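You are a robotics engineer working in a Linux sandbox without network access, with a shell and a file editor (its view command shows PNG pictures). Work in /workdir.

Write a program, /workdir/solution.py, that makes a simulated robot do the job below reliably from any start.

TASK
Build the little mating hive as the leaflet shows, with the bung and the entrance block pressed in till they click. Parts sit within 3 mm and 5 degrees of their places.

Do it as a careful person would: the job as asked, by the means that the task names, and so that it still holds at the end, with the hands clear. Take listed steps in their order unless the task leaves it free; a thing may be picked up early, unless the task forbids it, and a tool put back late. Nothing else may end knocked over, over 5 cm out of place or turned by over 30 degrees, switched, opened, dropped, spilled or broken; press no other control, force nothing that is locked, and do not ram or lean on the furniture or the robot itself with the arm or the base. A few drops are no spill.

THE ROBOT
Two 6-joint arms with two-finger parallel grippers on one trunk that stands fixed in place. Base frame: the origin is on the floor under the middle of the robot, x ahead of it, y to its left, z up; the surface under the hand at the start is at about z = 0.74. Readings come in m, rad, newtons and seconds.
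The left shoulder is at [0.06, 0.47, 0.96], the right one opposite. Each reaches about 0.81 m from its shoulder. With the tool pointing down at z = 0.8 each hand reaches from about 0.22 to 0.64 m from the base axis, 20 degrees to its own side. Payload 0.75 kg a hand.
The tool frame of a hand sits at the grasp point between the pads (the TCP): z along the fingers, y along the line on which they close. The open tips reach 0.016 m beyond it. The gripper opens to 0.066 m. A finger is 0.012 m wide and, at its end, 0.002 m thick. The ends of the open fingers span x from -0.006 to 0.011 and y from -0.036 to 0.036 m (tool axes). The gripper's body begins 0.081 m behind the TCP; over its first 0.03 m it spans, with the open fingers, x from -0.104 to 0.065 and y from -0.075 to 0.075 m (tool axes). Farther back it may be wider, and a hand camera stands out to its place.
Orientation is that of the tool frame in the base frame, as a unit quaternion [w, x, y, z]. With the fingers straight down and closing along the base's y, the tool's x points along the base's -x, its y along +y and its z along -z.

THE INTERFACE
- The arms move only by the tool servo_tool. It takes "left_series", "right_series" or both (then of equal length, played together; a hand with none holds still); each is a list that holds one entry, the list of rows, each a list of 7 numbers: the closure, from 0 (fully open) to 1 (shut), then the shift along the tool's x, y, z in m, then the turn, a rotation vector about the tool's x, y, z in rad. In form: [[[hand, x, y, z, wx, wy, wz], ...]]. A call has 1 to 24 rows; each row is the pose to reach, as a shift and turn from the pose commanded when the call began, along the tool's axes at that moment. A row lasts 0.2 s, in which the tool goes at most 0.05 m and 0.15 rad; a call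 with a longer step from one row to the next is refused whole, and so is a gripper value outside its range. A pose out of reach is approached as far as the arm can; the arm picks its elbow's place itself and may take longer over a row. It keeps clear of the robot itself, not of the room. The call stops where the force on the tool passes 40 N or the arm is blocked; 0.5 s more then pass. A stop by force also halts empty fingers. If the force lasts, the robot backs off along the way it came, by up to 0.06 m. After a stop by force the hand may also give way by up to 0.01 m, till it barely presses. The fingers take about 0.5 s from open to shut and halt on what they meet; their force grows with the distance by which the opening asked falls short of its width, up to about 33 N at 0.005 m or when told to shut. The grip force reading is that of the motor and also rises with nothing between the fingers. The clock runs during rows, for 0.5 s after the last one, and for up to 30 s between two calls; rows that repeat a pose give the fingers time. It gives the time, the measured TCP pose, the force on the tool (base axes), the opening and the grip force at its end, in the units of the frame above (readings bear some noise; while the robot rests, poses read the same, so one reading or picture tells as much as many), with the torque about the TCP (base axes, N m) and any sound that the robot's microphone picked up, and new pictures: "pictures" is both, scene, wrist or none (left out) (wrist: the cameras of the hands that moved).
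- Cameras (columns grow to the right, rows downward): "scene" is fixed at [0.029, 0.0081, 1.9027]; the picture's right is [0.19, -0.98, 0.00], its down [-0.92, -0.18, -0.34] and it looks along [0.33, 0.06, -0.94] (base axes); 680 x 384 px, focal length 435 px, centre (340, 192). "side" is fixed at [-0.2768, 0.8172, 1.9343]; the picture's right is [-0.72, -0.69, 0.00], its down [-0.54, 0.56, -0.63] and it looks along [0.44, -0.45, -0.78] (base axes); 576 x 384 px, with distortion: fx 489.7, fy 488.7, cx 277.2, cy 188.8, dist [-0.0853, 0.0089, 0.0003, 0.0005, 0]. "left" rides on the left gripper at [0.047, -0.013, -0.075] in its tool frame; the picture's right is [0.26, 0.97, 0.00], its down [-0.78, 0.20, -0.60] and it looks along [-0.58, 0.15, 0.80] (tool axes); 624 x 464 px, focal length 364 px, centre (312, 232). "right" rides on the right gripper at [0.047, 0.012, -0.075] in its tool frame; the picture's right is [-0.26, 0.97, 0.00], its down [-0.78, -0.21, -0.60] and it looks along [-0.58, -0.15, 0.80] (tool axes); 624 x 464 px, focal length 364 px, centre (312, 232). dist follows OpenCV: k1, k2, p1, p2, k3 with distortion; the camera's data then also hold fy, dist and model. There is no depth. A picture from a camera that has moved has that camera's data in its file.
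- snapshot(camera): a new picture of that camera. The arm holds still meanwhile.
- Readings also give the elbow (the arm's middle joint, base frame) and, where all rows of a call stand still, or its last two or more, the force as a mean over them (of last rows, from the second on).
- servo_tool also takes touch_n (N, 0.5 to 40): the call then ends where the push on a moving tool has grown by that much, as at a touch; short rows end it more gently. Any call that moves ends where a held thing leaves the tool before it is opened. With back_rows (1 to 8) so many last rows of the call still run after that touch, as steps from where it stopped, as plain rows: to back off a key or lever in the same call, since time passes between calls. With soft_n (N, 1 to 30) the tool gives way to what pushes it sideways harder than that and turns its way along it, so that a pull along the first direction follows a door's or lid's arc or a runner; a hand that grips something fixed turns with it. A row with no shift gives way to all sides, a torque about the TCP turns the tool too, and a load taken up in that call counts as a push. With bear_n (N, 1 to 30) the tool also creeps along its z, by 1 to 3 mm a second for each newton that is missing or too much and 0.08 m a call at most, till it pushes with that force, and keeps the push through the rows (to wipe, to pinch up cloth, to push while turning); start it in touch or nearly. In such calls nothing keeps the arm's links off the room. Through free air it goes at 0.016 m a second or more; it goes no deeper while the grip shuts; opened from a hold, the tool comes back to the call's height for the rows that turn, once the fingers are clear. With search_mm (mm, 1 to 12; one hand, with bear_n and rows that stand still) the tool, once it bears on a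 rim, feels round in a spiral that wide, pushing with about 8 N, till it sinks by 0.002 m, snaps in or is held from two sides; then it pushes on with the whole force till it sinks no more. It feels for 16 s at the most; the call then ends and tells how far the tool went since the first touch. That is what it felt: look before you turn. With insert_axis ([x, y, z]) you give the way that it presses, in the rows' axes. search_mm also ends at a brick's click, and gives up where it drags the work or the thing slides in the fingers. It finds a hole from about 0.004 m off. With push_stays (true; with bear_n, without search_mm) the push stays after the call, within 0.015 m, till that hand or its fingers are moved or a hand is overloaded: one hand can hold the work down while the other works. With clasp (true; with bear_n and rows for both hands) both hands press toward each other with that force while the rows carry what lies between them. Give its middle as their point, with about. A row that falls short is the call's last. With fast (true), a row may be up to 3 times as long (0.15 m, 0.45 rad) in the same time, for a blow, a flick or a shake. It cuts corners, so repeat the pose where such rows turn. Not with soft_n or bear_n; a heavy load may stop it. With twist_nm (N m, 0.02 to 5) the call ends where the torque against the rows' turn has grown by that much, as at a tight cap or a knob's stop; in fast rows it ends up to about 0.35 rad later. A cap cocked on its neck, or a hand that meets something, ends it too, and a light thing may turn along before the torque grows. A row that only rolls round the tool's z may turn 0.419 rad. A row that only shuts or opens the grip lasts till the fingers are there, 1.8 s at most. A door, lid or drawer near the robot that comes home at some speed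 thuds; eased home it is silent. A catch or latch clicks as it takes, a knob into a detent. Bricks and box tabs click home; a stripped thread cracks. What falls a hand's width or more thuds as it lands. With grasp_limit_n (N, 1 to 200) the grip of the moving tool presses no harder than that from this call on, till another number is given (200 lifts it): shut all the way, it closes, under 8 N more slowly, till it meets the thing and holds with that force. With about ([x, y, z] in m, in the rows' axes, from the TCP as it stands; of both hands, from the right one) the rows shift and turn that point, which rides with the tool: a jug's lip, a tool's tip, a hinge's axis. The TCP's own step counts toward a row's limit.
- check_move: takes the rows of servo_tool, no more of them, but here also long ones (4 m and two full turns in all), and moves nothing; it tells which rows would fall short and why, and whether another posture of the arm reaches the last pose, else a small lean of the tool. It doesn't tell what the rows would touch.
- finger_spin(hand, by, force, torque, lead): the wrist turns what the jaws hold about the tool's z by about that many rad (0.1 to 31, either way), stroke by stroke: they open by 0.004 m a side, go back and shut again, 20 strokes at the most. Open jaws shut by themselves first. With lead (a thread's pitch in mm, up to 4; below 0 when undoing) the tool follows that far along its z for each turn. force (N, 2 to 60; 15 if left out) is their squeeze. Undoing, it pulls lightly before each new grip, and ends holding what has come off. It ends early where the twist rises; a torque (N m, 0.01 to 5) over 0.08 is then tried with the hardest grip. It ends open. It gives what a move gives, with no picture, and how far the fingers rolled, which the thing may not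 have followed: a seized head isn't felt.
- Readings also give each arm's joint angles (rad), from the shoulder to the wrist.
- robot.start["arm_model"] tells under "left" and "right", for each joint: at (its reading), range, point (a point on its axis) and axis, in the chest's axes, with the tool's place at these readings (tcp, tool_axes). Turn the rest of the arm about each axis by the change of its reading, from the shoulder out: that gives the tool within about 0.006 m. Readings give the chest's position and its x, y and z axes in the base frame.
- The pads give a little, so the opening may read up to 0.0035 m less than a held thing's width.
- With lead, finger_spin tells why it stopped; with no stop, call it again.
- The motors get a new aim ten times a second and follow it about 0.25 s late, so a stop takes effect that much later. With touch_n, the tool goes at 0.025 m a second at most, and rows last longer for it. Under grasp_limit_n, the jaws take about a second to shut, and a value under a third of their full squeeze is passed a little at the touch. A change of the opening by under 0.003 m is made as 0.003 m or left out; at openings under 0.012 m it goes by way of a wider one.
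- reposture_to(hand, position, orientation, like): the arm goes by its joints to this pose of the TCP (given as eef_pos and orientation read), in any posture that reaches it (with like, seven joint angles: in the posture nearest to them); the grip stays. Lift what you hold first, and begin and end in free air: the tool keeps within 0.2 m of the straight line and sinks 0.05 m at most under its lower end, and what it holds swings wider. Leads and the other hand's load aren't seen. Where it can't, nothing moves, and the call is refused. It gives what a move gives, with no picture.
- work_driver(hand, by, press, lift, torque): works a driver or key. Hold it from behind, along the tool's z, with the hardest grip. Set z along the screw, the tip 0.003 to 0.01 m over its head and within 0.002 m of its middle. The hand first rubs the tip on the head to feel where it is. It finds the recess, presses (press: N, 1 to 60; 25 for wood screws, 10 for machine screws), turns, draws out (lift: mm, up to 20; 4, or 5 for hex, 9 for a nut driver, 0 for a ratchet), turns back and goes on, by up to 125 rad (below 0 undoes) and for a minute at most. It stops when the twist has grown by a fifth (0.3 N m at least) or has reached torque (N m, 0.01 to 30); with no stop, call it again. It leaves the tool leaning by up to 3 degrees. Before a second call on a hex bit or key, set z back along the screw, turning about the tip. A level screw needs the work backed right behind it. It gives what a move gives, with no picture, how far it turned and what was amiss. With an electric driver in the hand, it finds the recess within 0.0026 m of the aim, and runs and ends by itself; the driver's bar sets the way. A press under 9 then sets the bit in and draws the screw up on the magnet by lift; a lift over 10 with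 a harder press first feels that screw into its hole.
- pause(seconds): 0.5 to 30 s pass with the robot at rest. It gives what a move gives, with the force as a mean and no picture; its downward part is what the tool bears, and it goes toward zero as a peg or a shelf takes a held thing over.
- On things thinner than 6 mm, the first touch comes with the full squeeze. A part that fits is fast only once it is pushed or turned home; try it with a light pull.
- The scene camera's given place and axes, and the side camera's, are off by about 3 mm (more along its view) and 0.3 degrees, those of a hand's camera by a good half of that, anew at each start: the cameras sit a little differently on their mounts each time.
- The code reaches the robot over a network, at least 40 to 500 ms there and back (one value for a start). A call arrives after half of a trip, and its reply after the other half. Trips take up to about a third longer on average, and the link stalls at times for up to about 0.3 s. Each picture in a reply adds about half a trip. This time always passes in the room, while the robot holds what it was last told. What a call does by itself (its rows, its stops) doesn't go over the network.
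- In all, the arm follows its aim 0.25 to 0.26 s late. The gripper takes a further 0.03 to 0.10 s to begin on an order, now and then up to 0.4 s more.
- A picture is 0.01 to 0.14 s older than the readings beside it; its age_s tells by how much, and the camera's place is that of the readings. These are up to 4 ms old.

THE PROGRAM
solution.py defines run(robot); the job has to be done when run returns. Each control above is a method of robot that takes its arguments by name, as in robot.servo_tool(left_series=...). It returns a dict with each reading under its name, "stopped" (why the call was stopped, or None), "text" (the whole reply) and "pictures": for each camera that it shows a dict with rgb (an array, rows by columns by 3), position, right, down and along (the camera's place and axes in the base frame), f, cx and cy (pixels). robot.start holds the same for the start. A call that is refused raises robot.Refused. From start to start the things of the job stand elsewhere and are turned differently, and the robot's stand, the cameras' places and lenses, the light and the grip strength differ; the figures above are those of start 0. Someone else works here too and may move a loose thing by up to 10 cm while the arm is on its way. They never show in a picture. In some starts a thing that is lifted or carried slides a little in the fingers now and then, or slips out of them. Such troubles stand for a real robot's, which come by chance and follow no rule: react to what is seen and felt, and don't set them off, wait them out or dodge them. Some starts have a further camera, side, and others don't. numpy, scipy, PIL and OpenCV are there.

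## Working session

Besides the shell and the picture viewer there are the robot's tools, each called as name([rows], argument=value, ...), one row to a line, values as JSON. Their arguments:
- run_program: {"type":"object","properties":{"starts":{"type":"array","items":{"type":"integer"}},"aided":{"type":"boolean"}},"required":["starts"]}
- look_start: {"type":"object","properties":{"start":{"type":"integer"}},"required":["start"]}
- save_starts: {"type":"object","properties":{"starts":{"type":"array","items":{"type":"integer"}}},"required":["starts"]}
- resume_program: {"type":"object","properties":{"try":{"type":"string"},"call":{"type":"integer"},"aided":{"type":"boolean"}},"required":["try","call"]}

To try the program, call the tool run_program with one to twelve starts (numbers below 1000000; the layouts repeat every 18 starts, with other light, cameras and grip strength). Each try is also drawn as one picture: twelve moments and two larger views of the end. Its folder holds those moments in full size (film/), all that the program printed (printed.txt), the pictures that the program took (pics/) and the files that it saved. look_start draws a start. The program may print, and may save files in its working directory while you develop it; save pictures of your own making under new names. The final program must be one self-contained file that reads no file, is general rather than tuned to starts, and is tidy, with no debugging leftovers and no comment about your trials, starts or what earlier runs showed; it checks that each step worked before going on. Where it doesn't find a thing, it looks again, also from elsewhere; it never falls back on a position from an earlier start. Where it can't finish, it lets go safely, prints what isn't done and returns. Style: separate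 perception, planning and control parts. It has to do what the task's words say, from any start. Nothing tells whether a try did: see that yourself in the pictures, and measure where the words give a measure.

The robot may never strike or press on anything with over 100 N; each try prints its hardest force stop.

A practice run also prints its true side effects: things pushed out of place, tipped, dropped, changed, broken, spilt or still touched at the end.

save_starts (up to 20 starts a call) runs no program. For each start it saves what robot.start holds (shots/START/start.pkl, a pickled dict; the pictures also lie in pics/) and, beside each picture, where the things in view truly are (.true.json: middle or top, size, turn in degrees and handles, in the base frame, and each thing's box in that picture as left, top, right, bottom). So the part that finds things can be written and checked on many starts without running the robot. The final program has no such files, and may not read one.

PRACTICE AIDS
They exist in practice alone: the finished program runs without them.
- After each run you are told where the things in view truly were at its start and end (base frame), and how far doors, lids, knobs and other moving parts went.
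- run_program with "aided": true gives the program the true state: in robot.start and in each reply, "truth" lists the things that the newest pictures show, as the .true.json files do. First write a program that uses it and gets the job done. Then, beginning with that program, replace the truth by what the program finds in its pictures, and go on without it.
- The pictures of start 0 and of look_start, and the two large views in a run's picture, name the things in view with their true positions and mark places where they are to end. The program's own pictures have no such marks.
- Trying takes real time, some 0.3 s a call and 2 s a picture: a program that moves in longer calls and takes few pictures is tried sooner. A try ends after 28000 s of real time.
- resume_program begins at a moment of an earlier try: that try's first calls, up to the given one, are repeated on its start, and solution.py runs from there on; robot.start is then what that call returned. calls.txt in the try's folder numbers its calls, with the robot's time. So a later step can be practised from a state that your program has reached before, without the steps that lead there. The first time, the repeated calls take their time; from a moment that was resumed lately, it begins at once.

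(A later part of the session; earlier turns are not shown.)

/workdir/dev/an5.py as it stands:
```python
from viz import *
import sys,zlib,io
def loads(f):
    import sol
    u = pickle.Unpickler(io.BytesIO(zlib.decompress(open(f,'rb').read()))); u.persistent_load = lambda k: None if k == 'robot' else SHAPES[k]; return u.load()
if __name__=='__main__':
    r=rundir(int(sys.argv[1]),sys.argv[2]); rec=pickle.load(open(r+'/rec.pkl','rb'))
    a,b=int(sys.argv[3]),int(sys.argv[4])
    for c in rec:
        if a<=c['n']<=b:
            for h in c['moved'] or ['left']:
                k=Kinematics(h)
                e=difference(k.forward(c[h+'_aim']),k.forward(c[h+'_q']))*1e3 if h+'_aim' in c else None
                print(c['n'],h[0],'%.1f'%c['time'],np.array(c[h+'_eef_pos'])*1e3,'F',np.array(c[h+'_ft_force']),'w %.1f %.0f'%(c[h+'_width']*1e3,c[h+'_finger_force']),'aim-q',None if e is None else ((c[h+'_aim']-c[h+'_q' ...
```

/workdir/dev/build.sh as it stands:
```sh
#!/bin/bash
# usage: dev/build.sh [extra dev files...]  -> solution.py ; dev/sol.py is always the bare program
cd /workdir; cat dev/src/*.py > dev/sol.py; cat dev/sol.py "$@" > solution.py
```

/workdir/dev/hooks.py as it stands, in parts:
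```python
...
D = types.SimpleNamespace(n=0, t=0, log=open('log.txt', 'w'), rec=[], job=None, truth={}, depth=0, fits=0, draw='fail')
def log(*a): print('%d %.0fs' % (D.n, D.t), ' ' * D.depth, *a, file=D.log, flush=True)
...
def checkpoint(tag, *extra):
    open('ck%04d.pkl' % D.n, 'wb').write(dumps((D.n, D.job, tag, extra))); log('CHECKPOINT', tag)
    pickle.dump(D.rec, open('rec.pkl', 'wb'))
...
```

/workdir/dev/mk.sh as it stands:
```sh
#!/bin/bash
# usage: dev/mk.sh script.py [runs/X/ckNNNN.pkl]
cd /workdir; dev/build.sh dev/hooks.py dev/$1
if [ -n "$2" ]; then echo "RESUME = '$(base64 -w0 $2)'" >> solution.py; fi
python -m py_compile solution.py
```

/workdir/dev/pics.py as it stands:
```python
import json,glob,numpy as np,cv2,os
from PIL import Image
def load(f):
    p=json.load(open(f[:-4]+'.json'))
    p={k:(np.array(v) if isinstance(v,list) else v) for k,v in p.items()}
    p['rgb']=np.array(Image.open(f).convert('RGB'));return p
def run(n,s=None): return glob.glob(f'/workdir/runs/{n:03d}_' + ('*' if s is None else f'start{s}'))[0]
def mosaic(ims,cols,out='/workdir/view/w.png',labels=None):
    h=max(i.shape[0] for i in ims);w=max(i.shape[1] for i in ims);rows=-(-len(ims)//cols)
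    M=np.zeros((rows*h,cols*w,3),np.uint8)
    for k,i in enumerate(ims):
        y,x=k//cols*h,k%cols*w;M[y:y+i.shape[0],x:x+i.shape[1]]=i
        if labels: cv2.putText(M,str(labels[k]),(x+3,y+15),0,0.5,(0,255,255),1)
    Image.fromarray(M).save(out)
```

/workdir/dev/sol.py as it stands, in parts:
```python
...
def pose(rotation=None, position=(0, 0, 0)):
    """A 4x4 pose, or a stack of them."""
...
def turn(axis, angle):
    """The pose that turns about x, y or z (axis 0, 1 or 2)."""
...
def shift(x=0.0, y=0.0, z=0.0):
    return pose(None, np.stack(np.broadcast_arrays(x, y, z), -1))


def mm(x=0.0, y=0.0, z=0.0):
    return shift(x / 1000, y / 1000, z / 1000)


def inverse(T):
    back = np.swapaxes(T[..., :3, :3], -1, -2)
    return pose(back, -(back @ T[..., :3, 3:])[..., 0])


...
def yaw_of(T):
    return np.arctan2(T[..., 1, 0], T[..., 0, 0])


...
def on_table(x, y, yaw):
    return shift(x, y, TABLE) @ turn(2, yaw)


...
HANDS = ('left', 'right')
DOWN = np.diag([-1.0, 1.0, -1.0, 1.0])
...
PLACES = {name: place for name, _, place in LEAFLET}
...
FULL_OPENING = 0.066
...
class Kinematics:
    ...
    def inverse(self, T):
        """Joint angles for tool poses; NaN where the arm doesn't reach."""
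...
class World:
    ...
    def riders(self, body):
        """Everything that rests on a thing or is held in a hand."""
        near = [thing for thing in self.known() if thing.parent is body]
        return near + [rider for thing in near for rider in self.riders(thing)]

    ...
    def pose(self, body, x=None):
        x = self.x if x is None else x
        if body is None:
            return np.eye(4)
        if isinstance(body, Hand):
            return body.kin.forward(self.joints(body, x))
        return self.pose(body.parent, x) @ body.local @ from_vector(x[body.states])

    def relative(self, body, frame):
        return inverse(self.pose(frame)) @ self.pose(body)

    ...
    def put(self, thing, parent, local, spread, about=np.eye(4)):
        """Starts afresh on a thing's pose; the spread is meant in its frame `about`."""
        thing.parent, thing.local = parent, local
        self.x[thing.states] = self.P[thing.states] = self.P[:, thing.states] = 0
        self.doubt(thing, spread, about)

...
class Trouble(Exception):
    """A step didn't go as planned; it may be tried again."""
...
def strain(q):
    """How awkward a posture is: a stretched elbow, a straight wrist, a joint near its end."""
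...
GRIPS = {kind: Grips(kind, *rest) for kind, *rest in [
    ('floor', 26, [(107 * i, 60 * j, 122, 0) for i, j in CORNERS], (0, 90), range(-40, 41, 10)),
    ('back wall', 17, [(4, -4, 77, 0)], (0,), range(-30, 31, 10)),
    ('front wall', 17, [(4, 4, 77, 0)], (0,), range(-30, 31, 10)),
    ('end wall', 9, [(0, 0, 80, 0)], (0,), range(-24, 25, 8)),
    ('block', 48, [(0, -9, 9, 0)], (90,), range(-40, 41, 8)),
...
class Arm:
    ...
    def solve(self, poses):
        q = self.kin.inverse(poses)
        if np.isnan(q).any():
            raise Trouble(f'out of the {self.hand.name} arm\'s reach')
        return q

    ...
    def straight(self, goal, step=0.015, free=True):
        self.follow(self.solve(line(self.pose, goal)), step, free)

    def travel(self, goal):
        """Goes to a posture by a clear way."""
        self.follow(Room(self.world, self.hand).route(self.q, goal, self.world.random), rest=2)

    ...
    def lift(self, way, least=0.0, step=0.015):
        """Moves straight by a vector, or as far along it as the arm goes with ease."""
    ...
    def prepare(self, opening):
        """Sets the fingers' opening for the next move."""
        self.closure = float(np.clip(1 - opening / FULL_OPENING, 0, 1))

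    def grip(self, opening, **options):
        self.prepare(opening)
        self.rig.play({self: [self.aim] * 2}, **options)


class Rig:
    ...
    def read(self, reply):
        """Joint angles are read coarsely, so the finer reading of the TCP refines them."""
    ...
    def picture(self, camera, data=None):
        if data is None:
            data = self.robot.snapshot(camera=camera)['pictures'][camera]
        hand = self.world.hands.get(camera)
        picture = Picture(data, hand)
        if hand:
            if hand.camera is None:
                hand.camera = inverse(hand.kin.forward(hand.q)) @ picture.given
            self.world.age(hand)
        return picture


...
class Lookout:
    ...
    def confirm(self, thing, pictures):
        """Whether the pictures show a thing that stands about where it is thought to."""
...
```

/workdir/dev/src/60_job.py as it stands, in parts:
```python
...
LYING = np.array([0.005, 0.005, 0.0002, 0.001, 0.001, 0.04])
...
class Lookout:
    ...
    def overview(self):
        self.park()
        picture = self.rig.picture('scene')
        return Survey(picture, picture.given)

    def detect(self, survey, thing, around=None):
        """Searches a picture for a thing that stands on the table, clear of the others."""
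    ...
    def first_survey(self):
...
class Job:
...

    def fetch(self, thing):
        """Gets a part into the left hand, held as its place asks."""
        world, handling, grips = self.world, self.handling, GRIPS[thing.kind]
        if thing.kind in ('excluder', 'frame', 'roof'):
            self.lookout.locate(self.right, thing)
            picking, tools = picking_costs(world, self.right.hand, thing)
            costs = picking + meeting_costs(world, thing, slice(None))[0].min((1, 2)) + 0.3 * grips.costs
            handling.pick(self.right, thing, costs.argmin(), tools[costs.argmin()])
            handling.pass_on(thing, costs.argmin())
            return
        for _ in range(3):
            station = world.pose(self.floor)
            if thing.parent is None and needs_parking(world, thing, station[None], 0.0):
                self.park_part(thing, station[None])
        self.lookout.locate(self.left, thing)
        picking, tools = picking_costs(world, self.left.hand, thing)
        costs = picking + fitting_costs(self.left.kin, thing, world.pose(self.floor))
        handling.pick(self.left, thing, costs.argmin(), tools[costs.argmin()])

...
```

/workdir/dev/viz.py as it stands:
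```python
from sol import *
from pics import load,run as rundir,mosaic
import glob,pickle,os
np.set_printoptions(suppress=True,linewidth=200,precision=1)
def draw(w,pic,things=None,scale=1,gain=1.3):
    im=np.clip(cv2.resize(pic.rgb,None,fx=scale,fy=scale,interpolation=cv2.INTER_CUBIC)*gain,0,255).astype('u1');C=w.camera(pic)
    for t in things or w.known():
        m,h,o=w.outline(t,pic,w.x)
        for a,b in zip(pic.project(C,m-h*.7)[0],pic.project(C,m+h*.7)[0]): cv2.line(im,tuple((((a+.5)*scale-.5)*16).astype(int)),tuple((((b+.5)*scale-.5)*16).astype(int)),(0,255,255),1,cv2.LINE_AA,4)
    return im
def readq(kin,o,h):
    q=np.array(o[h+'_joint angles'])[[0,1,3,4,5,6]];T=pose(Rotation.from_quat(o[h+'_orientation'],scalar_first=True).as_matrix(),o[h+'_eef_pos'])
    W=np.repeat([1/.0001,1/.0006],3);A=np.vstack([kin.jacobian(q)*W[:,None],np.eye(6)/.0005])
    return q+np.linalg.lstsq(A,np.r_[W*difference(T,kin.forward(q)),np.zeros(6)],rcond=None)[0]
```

```bash
cd /workdir
python - <<'E'
import re
p='/workdir/dev/src/60_job.py'
s=open(p).read()
s=s.replace('''    def fetch(self, thing):
        """Gets a part into the left hand, held as its place asks."""
        world, handling, grips = self.world, self.handling, GRIPS[thing.kind]
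''','''    def recover(self):
        """Gets the hands clear after trouble, and looks for whatever has fallen or moved."""
        world, lost = self.world, []
        for arm in self.rig.arms.values():
            held = world.riders(arm.hand)
            if held and arm.hand.opening < GRIPS[held[0].kind].width - 0.0045:
                at = world.pose(held[0])
                world.put(held[0], None, on_table(*at[:2, 3], yaw_of(at)), LYING)
                lost, held = lost + held, []
            if not held:
                arm.grip(arm.hand.opening + 0.012)
            arm.lift([0, 0, 0.13 if held else 0.06])
        if lost:
            survey = self.lookout.overview()
            for thing in lost:
                score, at = self.lookout.detect(survey, thing, world.pose(thing))
                print('dropped', thing.name, score, at[:3, 3])
                world.put(thing, None, at, LYING)
                if score < 0.45:
                    raise RuntimeError('lost')

    def attempt(self, step, *arguments):
        for _ in range(3):
            try:
                return step(*arguments)
            except Trouble as trouble:
                print(trouble)
                self.recover()
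        raise Trouble('giving up')

    def fetch(self, thing):
        """Gets a part into the left hand, held as its place asks."""
        world, handling, grips = self.world, self.handling, GRIPS[thing.kind]
        if thing.parent is self.left.hand:
            return
''')
open(p,'w').write(s)
E
cat > dev/s1.py <<'E'
STOP='block'
def script(job, tag):
    if tag is None:
        job.lookout.first_survey(); checkpoint('survey'); tag='survey'
    if tag=='survey':
        job.attempt(job.bring_floor); tag='back wall'
    names=list(PLACES)
    for name in names[names.index(tag):]:
        checkpoint(name)
        if name==STOP: break
        job.attempt(job.build, name)
E
dev/mk.sh s1.py
```

```text
(no output)
```

run_program(starts=[12,1,2,6])

```text
start 12: the program ran to its end; ended at 507 s after 305 calls; force stops 0; side effects: none; picture: runs/013_start12/film.png
truly, at the start (base frame, m): hive floor middle [0.487, 0.097, 0.81], turned -76.0 degrees; blue back wall middle [0.491, 0.47, 0.798], turned -89.0 degrees; white end wall middle [0.382, 0.536, 0.798], turned -89.0 degrees; white end wall middle [0.384, 0.4, 0.798], turned -89.0 degrees; yellow front wall middle [0.443, 0.469, 0.798], turned -89.0 degrees; green feeder middle [0.25, -0.048, 0.788], turned -12.0 degrees; white queen excluder middle [0.255, -0.327, 0.801], turned -91.0 degrees; small comb frame middle [0.259, -0.139, 0.805], turned -91.0 degrees; small comb frame middle [0.258, -0.186, 0.805], turned -91.0 degrees; small comb frame middle [0.257, -0.233, 0.805], turned -91.0 degrees; small comb frame middle [0.256, -0.28, 0.805], turned -91.0 degrees; crown board middle [0.265, 0.419, 0.751], turned -80.0 degrees; red hive roof middle [0.471, -0.211, 0.763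], turned -86.0 degrees; red entrance block middle [0.319, 0.246, 0.748], turned -88.0 degrees; feed hole bung middle [0.313, 0.1, 0.751], turned -97.0 degrees; comb holder middle [0.257, -0.233, 0.788], turned -91.0 degrees
truly, at the end (base frame, m): hive floor middle [0.36, 0.18, 0.81], turned -1.0 degrees; blue back wall middle [0.361, 0.25, 0.806], turned -1.0 degrees; white end wall middle [0.254, 0.197, 0.806], turned 89.0 degrees; white end wall middle [0.467, 0.192, 0.806], turned -91.0 degrees; yellow front wall middle [0.359, 0.139, 0.806], turned -1.0 degrees; green feeder middle [0.233, 0.003, 0.788], turned -2.0 degrees; white queen excluder middle [0.255, -0.327, 0.801], turned -91.0 degrees; small comb frame middle [0.259, -0.139, 0.805], turned -91.0 degrees; small comb frame middle [0.258, -0.186, 0.805], turned -91.0 degrees; small comb frame middle [0.257, -0.233, 0.805], turned -91.0 degrees; small comb frame middle [0.256, -0.28, 0.805], turned -91.0 degrees; crown board middle [0.265, 0.419, 0.751], turned -80.0 degrees; red hive roof middle [0.471, -0.211, 0.763], turned -86.0 degrees; red entrance block middle [0.599, 0.396, 0.748], turned 180.0 degrees; feed hole bung middle [0.333, -0.023, 0.751], turned 143.0 degrees; comb holder middle [0.257, -0.233, 0.788], turned -91.0 degrees

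start 1: the program ran to its end; ended at 336 s after 209 calls; force stops 0; side effects: none; picture: runs/013_start1/film.png
truly, at the start (base frame, m): hive floor middle [0.479, 0.13, 0.81], turned -115.0 degrees; blue back wall middle [0.591, 0.481, 0.798], turned -84.0 degrees; white end wall middle [0.476, 0.537, 0.798], turned -84.0 degrees; white end wall middle [0.491, 0.402, 0.798], turned -84.0 degrees; yellow front wall middle [0.543, 0.476, 0.798], turned -84.0 degrees; green feeder middle [0.29, 0.137, 0.788], turned -26.0 degrees; white queen excluder middle [0.252, -0.309, 0.801], turned -96.0 degrees; small comb frame middle [0.272, -0.122, 0.805], turned -96.0 degrees; small comb frame middle [0.267, -0.169, 0.805], turned -96.0 degrees; small comb frame middle [0.262, -0.216, 0.805], turned -96.0 degrees; small comb frame middle [0.257, -0.263, 0.805], turned -96.0 degrees; crown board middle [0.306, 0.462, 0.751], turned -74.0 degrees; red hive roof middle [0.494, -0.193, 0.763], turned 177.0 degrees; red entrance block middle [0.219, 0.242, 0.748], turned -69.0 degrees; feed hole bung middle [0.296, 0.255, 0.751], turned 28.0 degrees; comb holder middle [0.262, -0.216, 0.788], turned -96.0 degrees
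truly, at the end (base frame, m): hive floor middle [0.385, 0.199, 0.81], turned -156.0 degrees; blue back wall middle [0.413, 0.135, 0.806], turned -156.0 degrees; white end wall middle [0.488, 0.229, 0.806], turned -66.0 degrees; white end wall middle [0.294, 0.143, 0.806], turned -66.0 degrees; yellow front wall middle [0.368, 0.237, 0.806], turned -156.0 degrees; green feeder middle [0.236, 0.04, 0.788], turned -1.0 degrees; white queen excluder middle [0.252, -0.309, 0.801], turned -96.0 degrees; small comb frame middle [0.272, -0.122, 0.805], turned -96.0 degrees; small comb frame middle [0.267, -0.169, 0.805], turned -96.0 degrees; small comb frame middle [0.262, -0.216, 0.805], turned -96.0 degrees; small comb frame middle [0.257, -0.263, 0.805], turned -96.0 degrees; crown board middle [0.306, 0.462, 0.751], turned -74.0 degrees; red hive roof middle [0.494, -0.193, 0.763], turned 177.0 degrees; red entrance block middle [0.32, 0.64, 0.748], turned 179.0 degrees; feed hole bung middle [0.422, 0.659, 0.751], turned -176.0 degrees; board holder middle [0.537, 0.475, 0.751], turned -84.0 degrees

start 2: the program ran to its end; ended at 339 s after 245 calls; force stops 0; side effects: none; picture: runs/013_start2/film.png
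truly, at the start (base frame, m): hive floor middle [0.571, 0.094, 0.81], turned -100.0 degrees; blue back wall middle [0.621, 0.446, 0.798], turned -83.0 degrees; white end wall middle [0.505, 0.5, 0.798], turned -83.0 degrees; white end wall middle [0.523, 0.365, 0.798], turned -83.0 degrees; yellow front wall middle [0.574, 0.44, 0.798], turned -83.0 degrees; green feeder middle [0.357, 0.05, 0.788], turned 7.0 degrees; white queen excluder middle [0.346, -0.271, 0.801], turned -94.0 degrees; small comb frame middle [0.358, -0.083, 0.805], turned -94.0 degrees; small comb frame middle [0.355, -0.13, 0.805], turned -94.0 degrees; small comb frame middle [0.352, -0.177, 0.805], turned -94.0 degrees; small comb frame middle [0.349, -0.224, 0.805], turned -94.0 degrees; crown board middle [0.389, 0.488, 0.751], turned -89.0 degrees; red hive roof middle [0.594, -0.253, 0.763], turned 76.0 degrees; red entrance block middle [0.416, 0.308, 0.748], turned -90.0 degrees; feed hole bung middle [0.512, 0.271, 0.751], turned -98.0 degrees; comb holder middle [0.352, -0.177, 0.788], turned -94.0 degrees
truly, at the end (base frame, m): hive floor middle [0.404, 0.152, 0.81], turned -159.0 degrees; blue back wall middle [0.429, 0.086, 0.806], turned -159.0 degrees; white end wall middle [0.509, 0.176, 0.806], turned -69.0 degrees; white end wall middle [0.31, 0.101, 0.806], turned -69.0 degrees; yellow front wall middle [0.389, 0.19, 0.806], turned -159.0 degrees; green feeder middle [0.496, 0.644, 0.788], turned 60.0 degrees; white queen excluder middle [0.346, -0.271, 0.801], turned -94.0 degrees; small comb frame middle [0.358, -0.083, 0.805], turned -94.0 degrees; small comb frame middle [0.355, -0.13, 0.805], turned -94.0 degrees; small comb frame middle [0.352, -0.177,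 0.805], turned -94.0 degrees; small comb frame middle [0.349, -0.224, 0.805], turned -94.0 degrees; crown board middle [0.389, 0.488, 0.751], turned -89.0 degrees; red hive roof middle [0.594, -0.253, 0.763], turned 76.0 degrees; red entrance block middle [0.42, 0.309, 0.748], turned 180.0 degrees; feed hole bung middle [0.297, 0.346, 0.751], turned 67.0 degrees; comb holder middle [0.352, -0.177, 0.788], turned -94.0 degrees
the hive is not where it was

start 6: the program ran to its end; ended at 358 s after 218 calls; force stops 0; side effects: none; picture: runs/013_start6/film.png
truly, at the start (base frame, m): hive floor middle [0.58, 0.114, 0.81], turned 5.0 degrees; blue back wall middle [0.628, 0.427, 0.798], turned -93.0 degrees; white end wall middle [0.523, 0.5, 0.798], turned -93.0 degrees; white end wall middle [0.517, 0.364, 0.798], turned -93.0 degrees; yellow front wall middle [0.58, 0.429, 0.798], turned -93.0 degrees; green feeder middle [0.354, -0.011, 0.788], turned 65.0 degrees; white queen excluder middle [0.358, -0.34, 0.801], turned -97.0 degrees; small comb frame middle [0.38, -0.154, 0.805], turned -97.0 degrees; small comb frame middle [0.375, -0.2, 0.805], turned -97.0 degrees; small comb frame middle [0.369, -0.247, 0.805], turned -97.0 degrees; small comb frame middle [0.364, -0.294, 0.805], turned -97.0 degrees; crown board middle [0.365, 0.463, 0.751], turned -102.0 degrees; red hive roof middle [0.601, -0.139, 0.763], turned 2.0 degrees; red entrance block middle [0.379, 0.105, 0.748], turned -102.0 degrees; feed hole bung middle [0.362, 0.178, 0.751], turned 124.0 degrees; comb holder middle [0.369, -0.247, 0.788], turned -97.0 degrees
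truly, at the end (base frame, m): hive floor middle [0.366, 0.196, 0.81], turned 89.0 degrees; blue back wall middle [0.295, 0.198, 0.806], turned 89.0 degrees; white end wall middle [0.349, 0.09, 0.806], turned 179.0 degrees; white end wall middle [0.353, 0.303, 0.806], turned -1.0 degrees; yellow front wall middle [0.407, 0.196, 0.806], turned 89.0 degrees; green feeder middle [0.354, -0.011, 0.788], turned 65.0 degrees; white queen excluder middle [0.358, -0.34, 0.801], turned -97.0 degrees; small comb frame middle [0.38, -0.154, 0.805], turned -97.0 degrees; small comb frame middle [0.375, -0.2, 0.805], turned -97.0 degrees; small comb frame middle [0.369, -0.247, 0.805], turned -97.0 degrees; small comb frame middle [0.364, -0.294, 0.805], turned -97.0 degrees; crown board middle [0.365, 0.463, 0.751], turned -102.0 degrees; red hive roof middle [0.601, -0.139, 0.763], turned 2.0 degrees; red entrance block middle [0.498, 0.617, 0.748], turned -178.0 degrees; feed hole bung middle [0.298, 0.637, 0.751], turned 33.0 degrees; board holder middle [0.576, 0.429, 0.751], turned -93.0 degrees
```

```bash
cd /workdir; cut -c1-150 runs/013_start12/log.txt | grep -v "^[0-9]* [0-9]*s *fit " | sed 's/  */ /g'
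```

```text
0 0s overview
5 16s CHECKPOINT survey
5 16s locate left floor
8 32s FAIL floor [8] 0.48 chi 4/6 0.48x332
8 32s FAIL floor [8] 0.59 chi 4/6 0.59x320
10 37s park_part block
10 37s locate left block
12 41s pick left block
19 61s close err [-0. -0.7 0.2 0.5 1.8 -2.3] lean 0 q [ 72 41 216 0 58 -237]
20 62s width 46.8
23 65s held moved [ 0.7 -0.1 0.2 11. -10.1 6.8] w 46.8
23 65s set_down left block
27 82s held moved [ 0. -0. -0. 1.4 6. 0.5] w 46.8
29 85s let_go left block
32 89s park_part feeder
32 89s locate left feeder
35 97s pick left feeder
46 120s close err [-0.1 2.6 -0.6 -2.1 -2.4 4.4] lean 16 q [ 131 75 120 -28 108 -191]
47 122s width 5.1
50 124s held moved [-0.3 0.1 1. -1.7 7.2 -2.7] w 5.1
50 124s set_down left feeder
52 127s held moved [ 0. -0. 0. 0. -0.8 0.2] w 5.1
54 130s let_go left feeder
57 134s park_part bung
57 134s locate left bung
59 138s pick left bung
64 149s close err [-0.3 0.6 -1. 3.5 -0.6 -3.1] lean 10 q [100 73 150 -10 107 -51]
65 150s width 30.0
68 153s held moved [ 0.1 -0.1 -0. 3. -4. 0.5] w 30.0
68 153s set_down left bung
70 159s held moved [-0. -0. 0. 0.8 0.4 0.1] w 30.0
72 162s let_go left bung
75 167s drag
89 194s drag
103 220s drag
119 244s CHECKPOINT back wall
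119 244s build back wall
119 244s locate left back wall
121 248s pick left back wall
127 258s close err [-0.7 0.2 1.5 0.3 -3. -1.5] lean 0 q [ 1 45 172 0 97 -153]
128 260s width 16.4
131 264s held moved [ 0.1 -0.2 -0.3 -18.5 -7.7 3.7] w 16.4
136 278s held moved [ 0.3 -0. -0.3 2.5 8.5 -2.2] w 16.4
136 278s offset [ -2.3 1.3 161.2 1.2 -1. 2.1] +- [0.15, 0.29, 0.22, 2.21, 1.98, 2.9]
139 281s held moved [-0. 0. 0.1 1. 0.5 -0.2] w 16.4
139 281s offset [ 1.8 -0.1 130. 0.2 -1.8 -3.2] +- [0.14, 0.2, 0.18, 1.61, 1.59, 2.27]
148 290s held moved [ -0. 0. -0.6 3.7 -72.6 0.3] w 16.4
148 290s offset [ 1.8 0.3 118.7 -7.2 -70. 2. ] +- [0.12, 0.2, 0.16, 1.95, 1.59, 2.13]
151 294s held moved [ 0. -0. 0.1 1.4 -1.3 -0.3] w 16.4
151 294s offset [ 0.2 0.7 131.9 -2.5 -0.4 -2. ] +- [0.1, 0.17, 0.11, 1.55, 1.18, 1.97]
160 303s held moved [-0.9 -0.1 2. 8. 15.5 1.4] w 16.4
160 303s offset [ -0.9 -0.8 115.1 -5.7 17.6 1.8] +- [0.12, 0.2, 0.12, 2.1, 1.39, 2.06]
161 308s let_go left back wall floor
166 313s CHECKPOINT left wall
166 313s build left wall
166 313s locate left left wall
168 317s pick left left wall
172 326s close err [-0. -0. -1.1 -3. -0.7 1.6] lean 0 q [ -20 17 216 0 82 -175]
173 328s width 7.8
176 332s held moved [ -0. 0.1 1.8 -1.5 -15.6 0.3] w 7.8
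181 343s held moved [-1.1 -0.1 -0. 1.2 12.9 0.2] w 7.8
181 343s offset [ 4.3 0.4 153.9 -2. 6.2 0.5] +- [0.65, 0.17, 0.43, 1.38, 6.77, 1.78]
184 346s held moved [ 0.1 0. 0.1 0.2 -1.1 0.2] w 7.8
184 346s offset [ -1.4 0.6 136.4 -7.8 5.5 -1. ] +- [0.29, 0.11, 0.26, 0.94, 3.73, 1.3]
193 355s held moved [ -0.1 -0. -0.4 -10.9 -10.3 -3.5] w 7.8
193 355s offset [ -0.9 -2.4 125. -1.4 1.8 0.9] +- [0.34, 0.12, 0.27, 1.09, 3.62, 1.58]
196 358s held moved [ 0.2 -0. -0.2 3.6 -0.7 1.3] w 7.8
196 358s offset [ -1. 0.4 135.3 -5.7 5.8 0.8] +- [0.26, 0.1, 0.21, 0.91, 2.87, 1.23]
205 368s held moved [ 0.4 0. 0.4 4.6 -1.1 3. ] w 7.8
205 368s offset [ -1.1 -0.5 115.5 -0.8 0.2 -2.7] +- [0.63, 0.15, 0.32, 1.14, 4.31, 1.81]
206 373s let_go left left wall floor
211 377s CHECKPOINT right wall
211 377s build right wall
211 377s locate left right wall
213 382s pick left right wall
219 392s close err [-0.3 -0.4 -0.7 2.8 2. -1.3] lean 8 q [ 11 17 217 20 80 157]
220 393s width 7.8
223 397s held moved [-0.1 -0. 1.2 -2.5 -9.5 0.6] w 7.8
227 404s held moved [-0.8 -0.2 -0.7 0.4 8.7 2.9] w 7.8
227 404s offset [ -1.9 1.7 149. -5. 2.3 6.7] +- [0.25, 0.23, 0.29, 1.82, 2.83, 2.32]
230 407s held moved [ 0. -0. -0. -0.6 2.4 1.3] w 7.8
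230 407s offset [ 1.4 0.4 133.3 2.2 -1.5 -1.5] +- [0.19, 0.18, 0.21, 1.53, 1.82, 1.77]
239 416s held moved [ 0. 0.1 0.6 -2.2 -1.2 -2.3] w 7.8
239 416s offset [ 0.5 0.9 117.7 1.9 0.9 2.1] +- [0.24, 0.18, 0.22, 1.67, 2.37, 2.18]
240 422s let_go left right wall floor
245 426s CHECKPOINT front wall
245 426s build front wall
245 426s locate left front wall
247 430s pick left front wall
255 445s close err [ 0.1 -0.7 -1.5 -3.5 1.2 -1. ] lean 0 q [ 2 31 194 0 89 -153]
256 446s width 16.4
259 450s held moved [ 0.6 -0.2 -0.7 -6. 1.1 2.2] w 16.4
263 458s held moved [ 0.1 0. 0. -2.2 -1.4 -0.1] w 16.4
263 458s offset [ -1.5 -1.3 155.7 3.5 -2.5 -8.3] +- [0.1, 0.15, 0.13, 1.3, 1.38, 1.44]
266 462s held moved [ 0. 0. -0. -0.2 0.9 -0.1] w 16.4
266 462s offset [ 0.8 1. 132.2 3.1 -2. 6.2] +- [0.09, 0.12, 0.12, 1.05, 1.1, 1.1]
275 471s held moved [ 0.1 -0. -0.3 -11.7 12.3 -0.7] w 16.4
275 471s offset [ 1.8 -1.8 125.5 -2.1 -3.3 2.7] +- [0.11, 0.13, 0.13, 1.2, 1.34, 1.16]
278 474s held moved [ 0. -0. -0. -0.3 0. 0.5] w 16.4
278 474s offset [ 0.9 -1.3 132.8 2.6 -0.7 -1.8] +- [0.09, 0.11, 0.12, 0.98, 1.04, 0.99]
287 483s held moved [ -0.3 -0.1 -0. 4.6 -34.8 -10.9] w 16.4
287 483s offset [ 0.6 -1.5 121.7 -6.7 -36.8 7.2] +- [0.11, 0.12, 0.12, 1.15, 1.3, 1.11]
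290 486s held moved [-0. -0. -0. 0.5 -2.2 -0.1] w 16.4
290 486s offset [ 1.6 -0.1 133.5 -4.3 -4. 3.2] +- [0.09, 0.11, 0.12, 0.98, 1.06, 1.0]
299 496s held moved [-0. 0.1 0.2 -0.6 -4.1 1. ] w 16.4
299 496s offset [ -0.1 -0.4 116.7 -3.4 -8. 0. ] +- [0.1, 0.12, 0.11, 1.13, 1.1, 1.09]
300 501s let_go left front wall floor
305 506s CHECKPOINT block
```

```bash
cd /workdir; for s in 1 2 6; do echo == $s; grep -E "FAIL|TROUBLE|!!|offset|build|drag|park_part" runs/013_start$s/log.txt | sed 's/  */ /g; s/+-.*//' | cut -c1-130; done
```

```text
== 1
8 29s park_part feeder
26 53s park_part block
46 87s park_part bung
66 120s drag
79 148s build back wall
94 175s offset [ -4.9 2.2 160.7 18.9 50.2 4.3] 
97 178s offset [ -0. 0.8 132.6 7.1 2.7 4.8] 
104 184s offset [ 0.8 -0.3 118.7 -0.6 -0.2 -4.8] 
110 192s build left wall
126 226s offset [ -0.6 2.2 157.3 0.8 -8. -0.9] 
129 228s offset [ 2.2 -1. 133.8 -0.8 -3.2 6.8] 
138 236s offset [ 0. -0.1 118.6 -3.5 -2.6 -2.4] 
144 245s build right wall
159 272s offset [ -0.4 3. 156.3 3.6 6.4 2.8] 
162 275s offset [ 1.6 -0.7 133.9 -0.1 -0.9 -0.2] 
171 283s offset [ -0.6 -0.2 116.3 -2.5 4.2 -0.3] 
177 291s build front wall
191 315s offset [ 1. 2.7 161.1 17.2 -0.7 -2.6] 
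194 317s offset [ -0.5 0.3 131.3 0.6 1.2 -3.9] 
203 325s offset [ 0.9 -0.3 116.7 3.9 -1.5 -0.3] 
== 2
8 28s FAIL floor [8] 0.55 chi 3/6 0.55x360
8 28s park_part feeder
27 59s park_part block
31 67s FAIL block [31] 0.70 chi 4/5 0.70x47
31 67s FAIL block [31] 0.34 chi 3/6 0.34x55
39 77s FAIL block [39] 0.67 chi 1/6 0.67x43
39 77s FAIL block [39] 0.64 chi 2/6 0.64x49
44 84s park_part bung
65 114s drag
82 144s build back wall
98 172s FAIL floor [97, 98] 0.44 chi 9/8 0.44x304
98 172s FAIL floor [97, 98] 0.53 chi 9/9 0.53x273
98 172s TROUBLE in build the hive is not where it was
101 178s build back wall
105 182s offset [ -3. 1.4 155.8 10.4 39.6 16.9] 
108 184s offset [ 0.5 0.4 134.7 5.7 -3.5 0.6] 
117 191s offset [ 0.2 0.9 119. 4.4 0.8 -0.4] 
123 198s build left wall
137 222s offset [ -1.1 4.7 156.7 3. 16.3 8.4] 
140 225s offset [ 0.4 -0.7 133.5 5.5 -3. 1.5] 
149 232s offset [ -0.2 -0.4 116.3 -2.7 4.4 -2.1] 
155 240s build right wall
170 262s offset [ 0.5 3. 156. 6.1 10.1 -2.5] 
173 265s offset [ 0.1 -0. 135.3 3.2 -6.2 -0.1] 
182 272s offset [ -0.8 -0. 118.7 2.2 -2.1 0. ] 
188 280s build front wall
203 304s offset [ -3. -1.8 161.7 9.5 17.2 5.5] 
206 306s offset [ 1. -0.9 130. 2.5 -2.1 -1.4] 
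215 313s offset [ -1. 0.5 120.8 -11.5 40.3 3.9] 
218 315s offset [ -1.2 0.8 135.4 2.8 5.8 -2.1] 
227 322s offset [ -0.8 1.1 121.2 3. 34.4 -2.3] 
230 324s offset [ -0.4 0.8 133.8 -2.5 4.4 1.6] 
239 331s offset [ 0.4 0.2 116.5 6.4 -0.3 -2.7] 
== 6
8 29s park_part block
30 70s park_part bung
53 110s drag
67 142s drag
79 166s build back wall
100 204s offset [ 1.5 2.4 155.5 -9.7 -3.6 -12.3] 
103 207s offset [ 1.5 -2.9 133.9 -4.6 0.6 -0.5] 
112 214s offset [ 0.1 -0.2 118.2 0.3 0.2 -3.8] 
118 223s build left wall
134 248s offset [ -2.8 -1.8 155.2 -7.5 -7.1 -0.1] 
137 251s offset [ 1.7 1.4 132.7 0.9 2.6 -5.8] 
145 258s offset [ -0.3 0.1 117.5 5.4 -2.5 -0.5] 
151 266s build right wall
166 294s offset [ -0.4 1.4 152.2 2.1 6.2 -1.8] 
169 296s offset [ 0.8 -0.3 134. 0.6 -0.8 -8. ] 
178 304s offset [ 0.8 0.5 117.4 0.9 1.5 0.9] 
184 312s build front wall
200 339s offset [ 0.1 -3. 158.8 -3.6 7. -5.1] 
203 341s offset [ 2.1 0.8 133.7 1.6 -2.8 -0.2] 
212 349s offset [ 0.2 -0.1 117.8 1.2 -1.9 0.3] 
```

```bash
cd /workdir/dev; cat > ov.py <<'E'
from pics import *
import sys
# usage: ov.py RUN START cols n1 n2 ...   (overlays o*.jpg; prefix r for the raw picture)
r=run(int(sys.argv[1]),sys.argv[2]);ims=[];lab=[]
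calls=[l.split() for l in open(r+'/calls.txt')]
def raw(n):
    snaps=[int(c[0]) for c in calls if 'snapshot' in c]
    fs=[f for f in sorted(glob.glob(r+'/pics/*.png'),key=lambda f:int(os.path.basename(f).split('_')[0])) if not os.path.basename(f).startswith('000')]
    return fs[len(fs)-len(snaps)+snaps.index(n)] if len(fs)>=len(snaps) else fs[snaps.index(n)-len(snaps)]
if __name__=='__main__':
    for a in sys.argv[4:]:
        f=raw(int(a[1:])) if a[0]=='r' else r+'/o%04d.jpg'%int(a)
        if not os.path.exists(f): f=raw(int(a))
        ims.append(np.array(Image.open(f).convert('RGB')));lab.append(a)
    mosaic(ims,int(sys.argv[3]),labels=lab)
E
python ov.py 13 6 3 r199 r200 r211 r212 217 218
```

```text
(no output)
```

View /workdir/view/w.png

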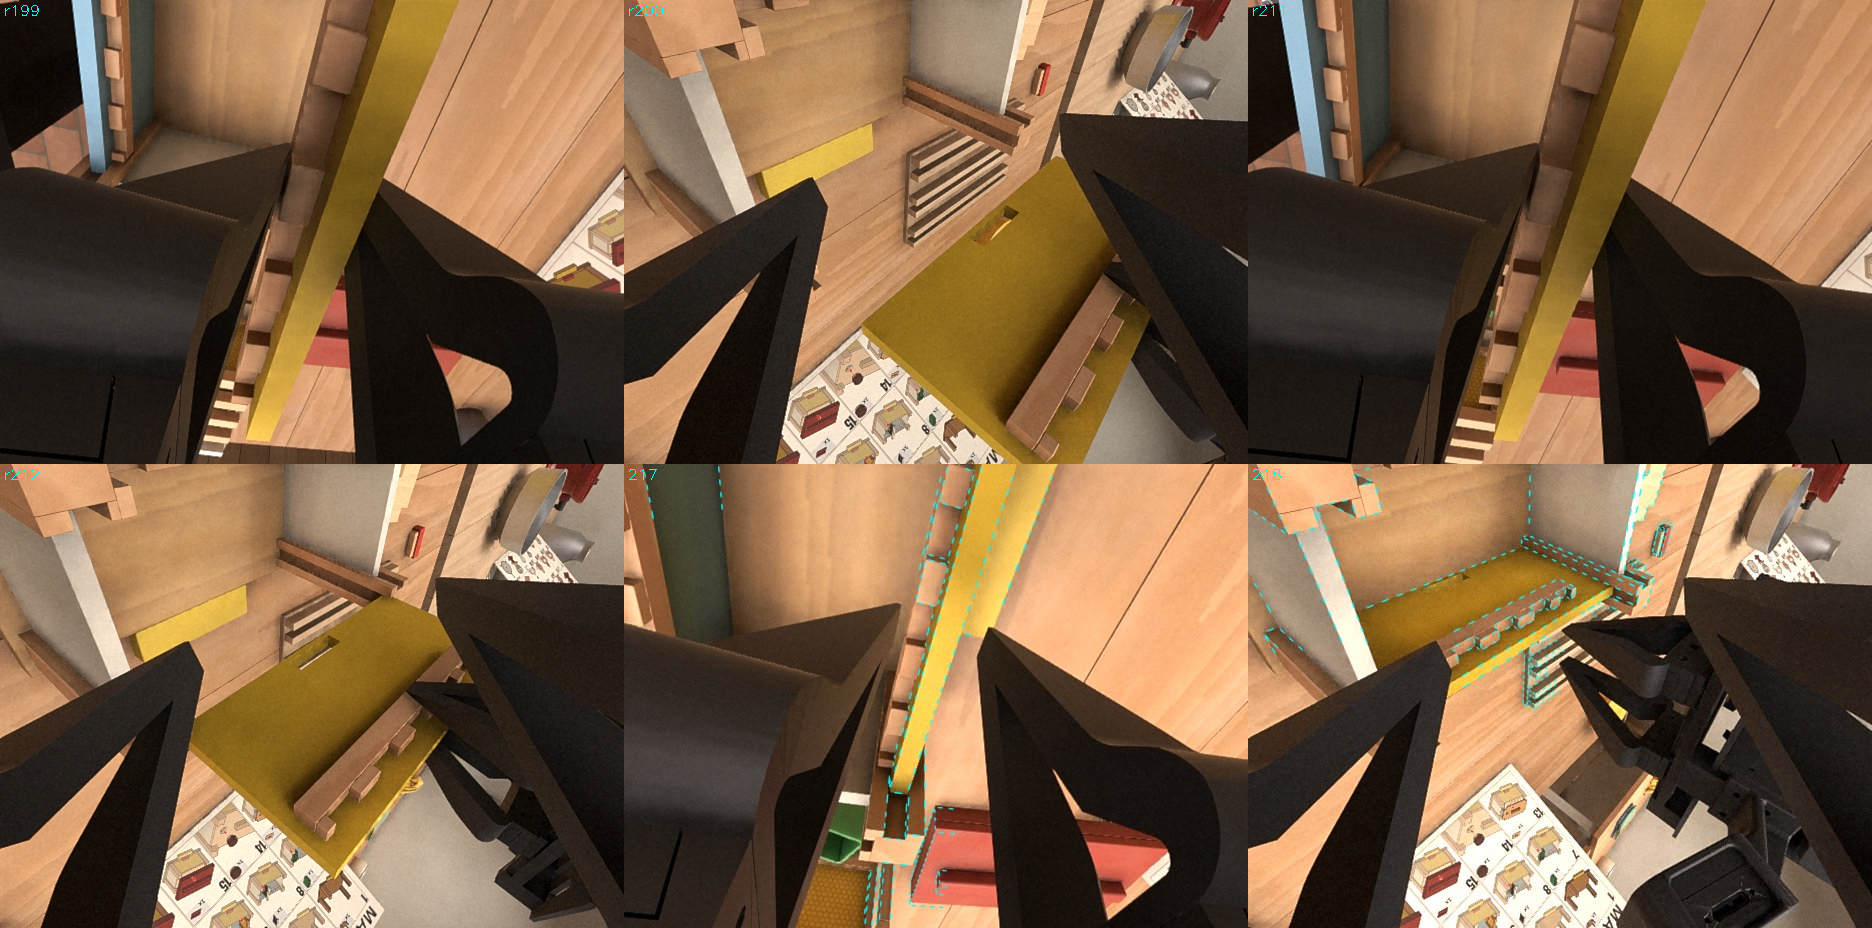

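```bash
cd /workdir/dev; cat > s3.py <<'E'
def script(job, tag):
    w=job.world; a=job.left; F=lambda: w.pose(job.floor)
    a.prepare(FULL_OPENING)
    for k,(lean,back) in enumerate([(50,.06),(60,.02)]):
        best=min((strain(a.kin.inverse(T)),i,T) for i,T in enumerate([F()@mm(0,-90,35)@turn(0,np.radians(lean))@turn(2,np.pi/2+f)@DOWN@shift(z=-back) for f in (0,np.pi)][:2]))
        log('view',lean,best[:2])
        try:
            a.travel(a.solve(best[2])); job.lookout.confirm(job.floor,[job.rig.picture('left')]); checkpoint('slot')
        except Trouble as e: log(e)
    opts=[F()@mm(0,-70,25)@turn(0,np.radians(-8))@turn(2,f)@DOWN@shift(z=-.016) for f in (0,np.pi)]
    T=min(opts,key=lambda T:strain(a.kin.inverse(T)))
    a.prepare(0.045)
    a.travel(a.solve(T@shift(z=-.11)))
    job.lookout.confirm(job.floor,[job.rig.picture(h) for h in HANDS])
    a.straight(T@shift(z=-.03),0.01)
    for d in range(-24,24,4):
        a.straight(T@shift(z=d/1000),0.004,False)
        r=D.rec[-1]; tip=(w.relative(a.hand,job.floor)@shift(z=.016))[:3,3]
        log(d,tip*1e3,r['left_ft_force'],r['left_wrist_torque'])
    job.lookout.confirm(job.floor,[job.rig.picture(h) for h in HANDS]); checkpoint('deep')
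E
./mk.sh s3.py runs/013_start6/ck0218.pkl
```

```text
(no output)
```

resume_program(try="013_start6", call=218)

```text
start 6: the program ran to its end; ended at 383 s after 15 calls; force stops 1, the hardest at 40 N; side effects: nuc floor is still touched; picture: runs/014_start6/film.png
truly, at the start (base frame, m): hive floor middle [0.58, 0.114, 0.81], turned 5.0 degrees; blue back wall middle [0.628, 0.427, 0.798], turned -93.0 degrees; white end wall middle [0.523, 0.5, 0.798], turned -93.0 degrees; white end wall middle [0.517, 0.364, 0.798], turned -93.0 degrees; yellow front wall middle [0.58, 0.429, 0.798], turned -93.0 degrees; green feeder middle [0.354, -0.011, 0.788], turned 65.0 degrees; white queen excluder middle [0.358, -0.34, 0.801], turned -97.0 degrees; small comb frame middle [0.38, -0.154, 0.805], turned -97.0 degrees; small comb frame middle [0.375, -0.2, 0.805], turned -97.0 degrees; small comb frame middle [0.369, -0.247, 0.805], turned -97.0 degrees; small comb frame middle [0.364, -0.294, 0.805], turned -97.0 degrees; crown board middle [0.365, 0.463, 0.751], turned -102.0 degrees; red hive roof middle [0.601, -0.139, 0.763], turned 2.0 degrees; red entrance block middle [0.379, 0.105, 0.748], turned -102.0 degrees; feed hole bung middle [0.362, 0.178, 0.751], turned 124.0 degrees; comb holder middle [0.369, -0.247, 0.788], turned -97.0 degrees
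truly, at the end (base frame, m): hive floor middle [0.367, 0.196, 0.81], turned 89.0 degrees; blue back wall middle [0.296, 0.198, 0.806], turned 89.0 degrees; white end wall middle [0.349, 0.089, 0.806], turned 179.0 degrees; white end wall middle [0.354, 0.303, 0.806], turned -1.0 degrees; yellow front wall middle [0.408, 0.195, 0.806], turned 89.0 degrees; green feeder middle [0.354, -0.011, 0.788], turned 65.0 degrees; white queen excluder middle [0.358, -0.34, 0.801], turned -97.0 degrees; small comb frame middle [0.38, -0.154, 0.805], turned -97.0 degrees; small comb frame middle [0.375, -0.2, 0.805], turned -97.0 degrees; small comb frame middle [0.369, -0.247, 0.805], turned -97.0 degrees; small comb frame middle [0.364, -0.294, 0.805], turned -97.0 degrees; crown board middle [0.365, 0.463, 0.751], turned -102.0 degrees; red hive roof middle [0.601, -0.139, 0.763], turned 2.0 degrees; red entrance block middle [0.498, 0.617, 0.748], turned -178.0 degrees; feed hole bung middle [0.298, 0.637, 0.751], turned 33.0 degrees; board holder middle [0.576, 0.429, 0.751], turned -93.0 degrees
233 ^^^^^
  File "solution.py", line 1305, in follow
    self.rig.play({self: aims + aims[-1:] * rest})
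    ~~~~~~~~~~~~~^^^^^^^^^^^^^^^^^^^^^^^^^^^^^^^^^
  File "solution.py", line 1833, in play
    try: _play(s, aims, **o)
         ~~~~~^^^^^^^^^^^^^^
  File "solution.py", line 1393, in play
    raise Stopped(reply['stopped'])
sol.Stopped: stopped in row 6 (left hand): the force on the tool passed its limit at 40 N (the readings are from after the stop); the commanded pose is now the measured one
```

```bash
cd /workdir; head -22 runs/014_start6/log.txt | cut -c1-200; ls runs/014_start6 runs/014_start6/pics; tail -16 runs/014_start6/calls.txt; cd dev; python an5.py 14 6 219 240; python -c "
from pics import *
r=run(14,6)
fs=sorted(glob.glob(r+'/o*.jpg'))+[r+'/film/'+sorted(os.listdir(r+'/film'))[-1]]
mosaic([np.array(Image.open(f).convert('RGB')) for f in fs],3,labels=[f[-8:] for f in fs])"
```

```text
218 0s  view 50 (array(inf), 0)
218 0s  out of the left arm's reach
218 0s  view 60 (array(inf), 0)
218 0s  out of the left arm's reach
222 366s  fit floor [221, 222] 0.95 chi 8/24 0.91x150 1.00x19 0.99x22 0.98x39 0.97x184
224 371s  -24 [ -0.1 -67.5  49.5] [-4.4, 4.7, 4.7] [0.25, 0.39, 0.03]
225 372s  -20 [ -0.6 -66.2  44.2] [-8.0, 6.0, 2.3] [-0.12, -0.19, -0.01]
226 373s  -16 [ -0.7 -66.4  41.3] [-8.9, 5.9, 5.1] [0.37, 0.31, -0.07]
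227 374s  -12 [ -1.2 -66.7  37.8] [-7.7, 5.6, 4.5] [0.29, 0.3, -0.06]
228 375s  -8 [ -0.8 -67.8  33.8] [-7.4, 4.5, 5.5] [0.22, 0.42, 0.04]
229 376s  -4 [ -1.4 -68.1  29.8] [-6.8, 4.0, 5.5] [0.34, 0.29, -0.05]
230 377s  0 [ -1.5 -69.1  30. ] [-11.8, 7.8, 11.7] [0.95, 0.24, 0.26]
231 378s  4 [ -1.6 -70.2  30. ] [-14.8, 7.9, 19.1] [1.71, 0.12, 0.51]
232 380s  8 [ -1.7 -73.5  30.8] [-11.9, 5.5, 24.8] [2.12, -0.08, 0.86]
233 383s  !! stopped in row 6 (left hand): the force on the tool passed its limit at 40 N (the readings are from after the stop); the commanded pose is now the measured one ["left joints allow a turn 
233 383s  Traceback (most recent call last):
  File "solution.py", line 1898, in run
    try: script(D.job, tag, *extra)
         ~~~~~~^^^^^^^^^^^^^^^^^^^^
  File "solution.py", line 1917, in script
    a.straight(T@shift(z=d/1000),0.004,False)
    ~~~~~~~~~~^^^^^^^^^^^^^^^^^^^^^^^^^^^^^^^
runs/014_start6:
calls.txt
ck0233.pkl
film
film.png
log.txt
o0221.jpg
o0222.jpg
pics
printed.txt
rec.pkl
solution.py

runs/014_start6/pics:
253_right.json
253_right.png
257_left.json
257_left.png
258_right.json
258_right.png
218 358.1 s snapshot
219 362.4 s servo_tool
220 366.3 s servo_tool
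221 366.4 s snapshot
222 366.7 s snapshot
223 369.7 s servo_tool
224 370.8 s servo_tool
225 371.9 s servo_tool
226 373.0 s servo_tool
227 374.1 s servo_tool
228 375.1 s servo_tool
229 376.2 s servo_tool
230 377.2 s servo_tool
231 378.5 s servo_tool
232 380.2 s servo_tool
233 382.6 s servo_tool
219 l 362.4 [401.3 199.8 971.6] F [ 8.3 -5.  -3.2] w 45.2 0 aim-q None [0]  
220 l 366.3 [400.9 199.5 893.4] F [ 2.7 -1.7  6.8] w 45.2 0 aim-q [  1  11  13  -7 -22   6] [ 1  1  1 -1 -1  1]  
223 l 369.7 [414.2 205.  810.1] F [ 0.7 -0.5  5.7] w 45.2 0 aim-q [  0  10   7 -11 -20  13] [-1  1  1 -1 -1  1]  
224 l 370.8 [416.6 202.8 807. ] F [-4.4  4.7  4.7] w 45.2 0 aim-q [  6  15 -10  -9  -9  10] [ 1  1 -1 -1 -1  1]  
225 l 371.9 [415.4 202.3 801.6] F [-8.   6.   2.3] w 45.2 0 aim-q [  0  12 -10  -3  -5   4] [ 1  1 -1 -1  1 -1]  
226 l 373.0 [415.7 202.2 798.7] F [-8.9  5.9  5.1] w 45.2 0 aim-q [ -4  14 -10  -6 -17   5] [-1  1 -1  1 -1 -1]  
227 l 374.1 [416.  201.8 795.3] F [-7.7  5.6  4.5] w 45.2 0 aim-q [ -5  15 -10  -7 -17   5] [-1  1 -1  1 -1 -1]  
228 l 375.1 [417.2 202.4 791.3] F [-7.4  4.5  5.5] w 45.2 0 aim-q [ -5  15 -11  -6 -14   6] [-1  1 -1 -1 -1 -1]  
229 l 376.2 [417.6 201.9 787.4] F [-6.8  4.   5.5] w 45.2 0 aim-q [ -5  15 -11  -6 -14   4] [-1  1 -1  1 -1 -1]  
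230 l 377.2 [418.5 201.8 787.4] F [-11.8   7.8  11.7] w 45.2 0 aim-q [ -5  24 -10  -6 -22  -3] [-1  1 -1  1 -1 -1]  
231 l 378.5 [419.7 201.7 787.5] F [-14.8   7.9  19.1] w 45.2 0 aim-q [ -4  33  -9  -7 -28  -8] [-1  1 -1  1 -1 -1]  
232 l 380.2 [422.8 201.9 788.1] F [-11.9   5.5  24.8] w 45.2 0 aim-q [ -4  43  -9   2 -28 -32] [-1  1 -1 -1 -1 -1]  
233 l 382.6 [425.1 201.9 788.4] F [-3.8  3.8 -1.6] w 45.2 0 aim-q [0 0 0 0 0 0] [-1  1 -1  1 -1 -1]  stopped in row 6 (left hand): the force on the tool passed its limit at 40 N (the readings are from after the stop); the commanded pose is now the measured one
```

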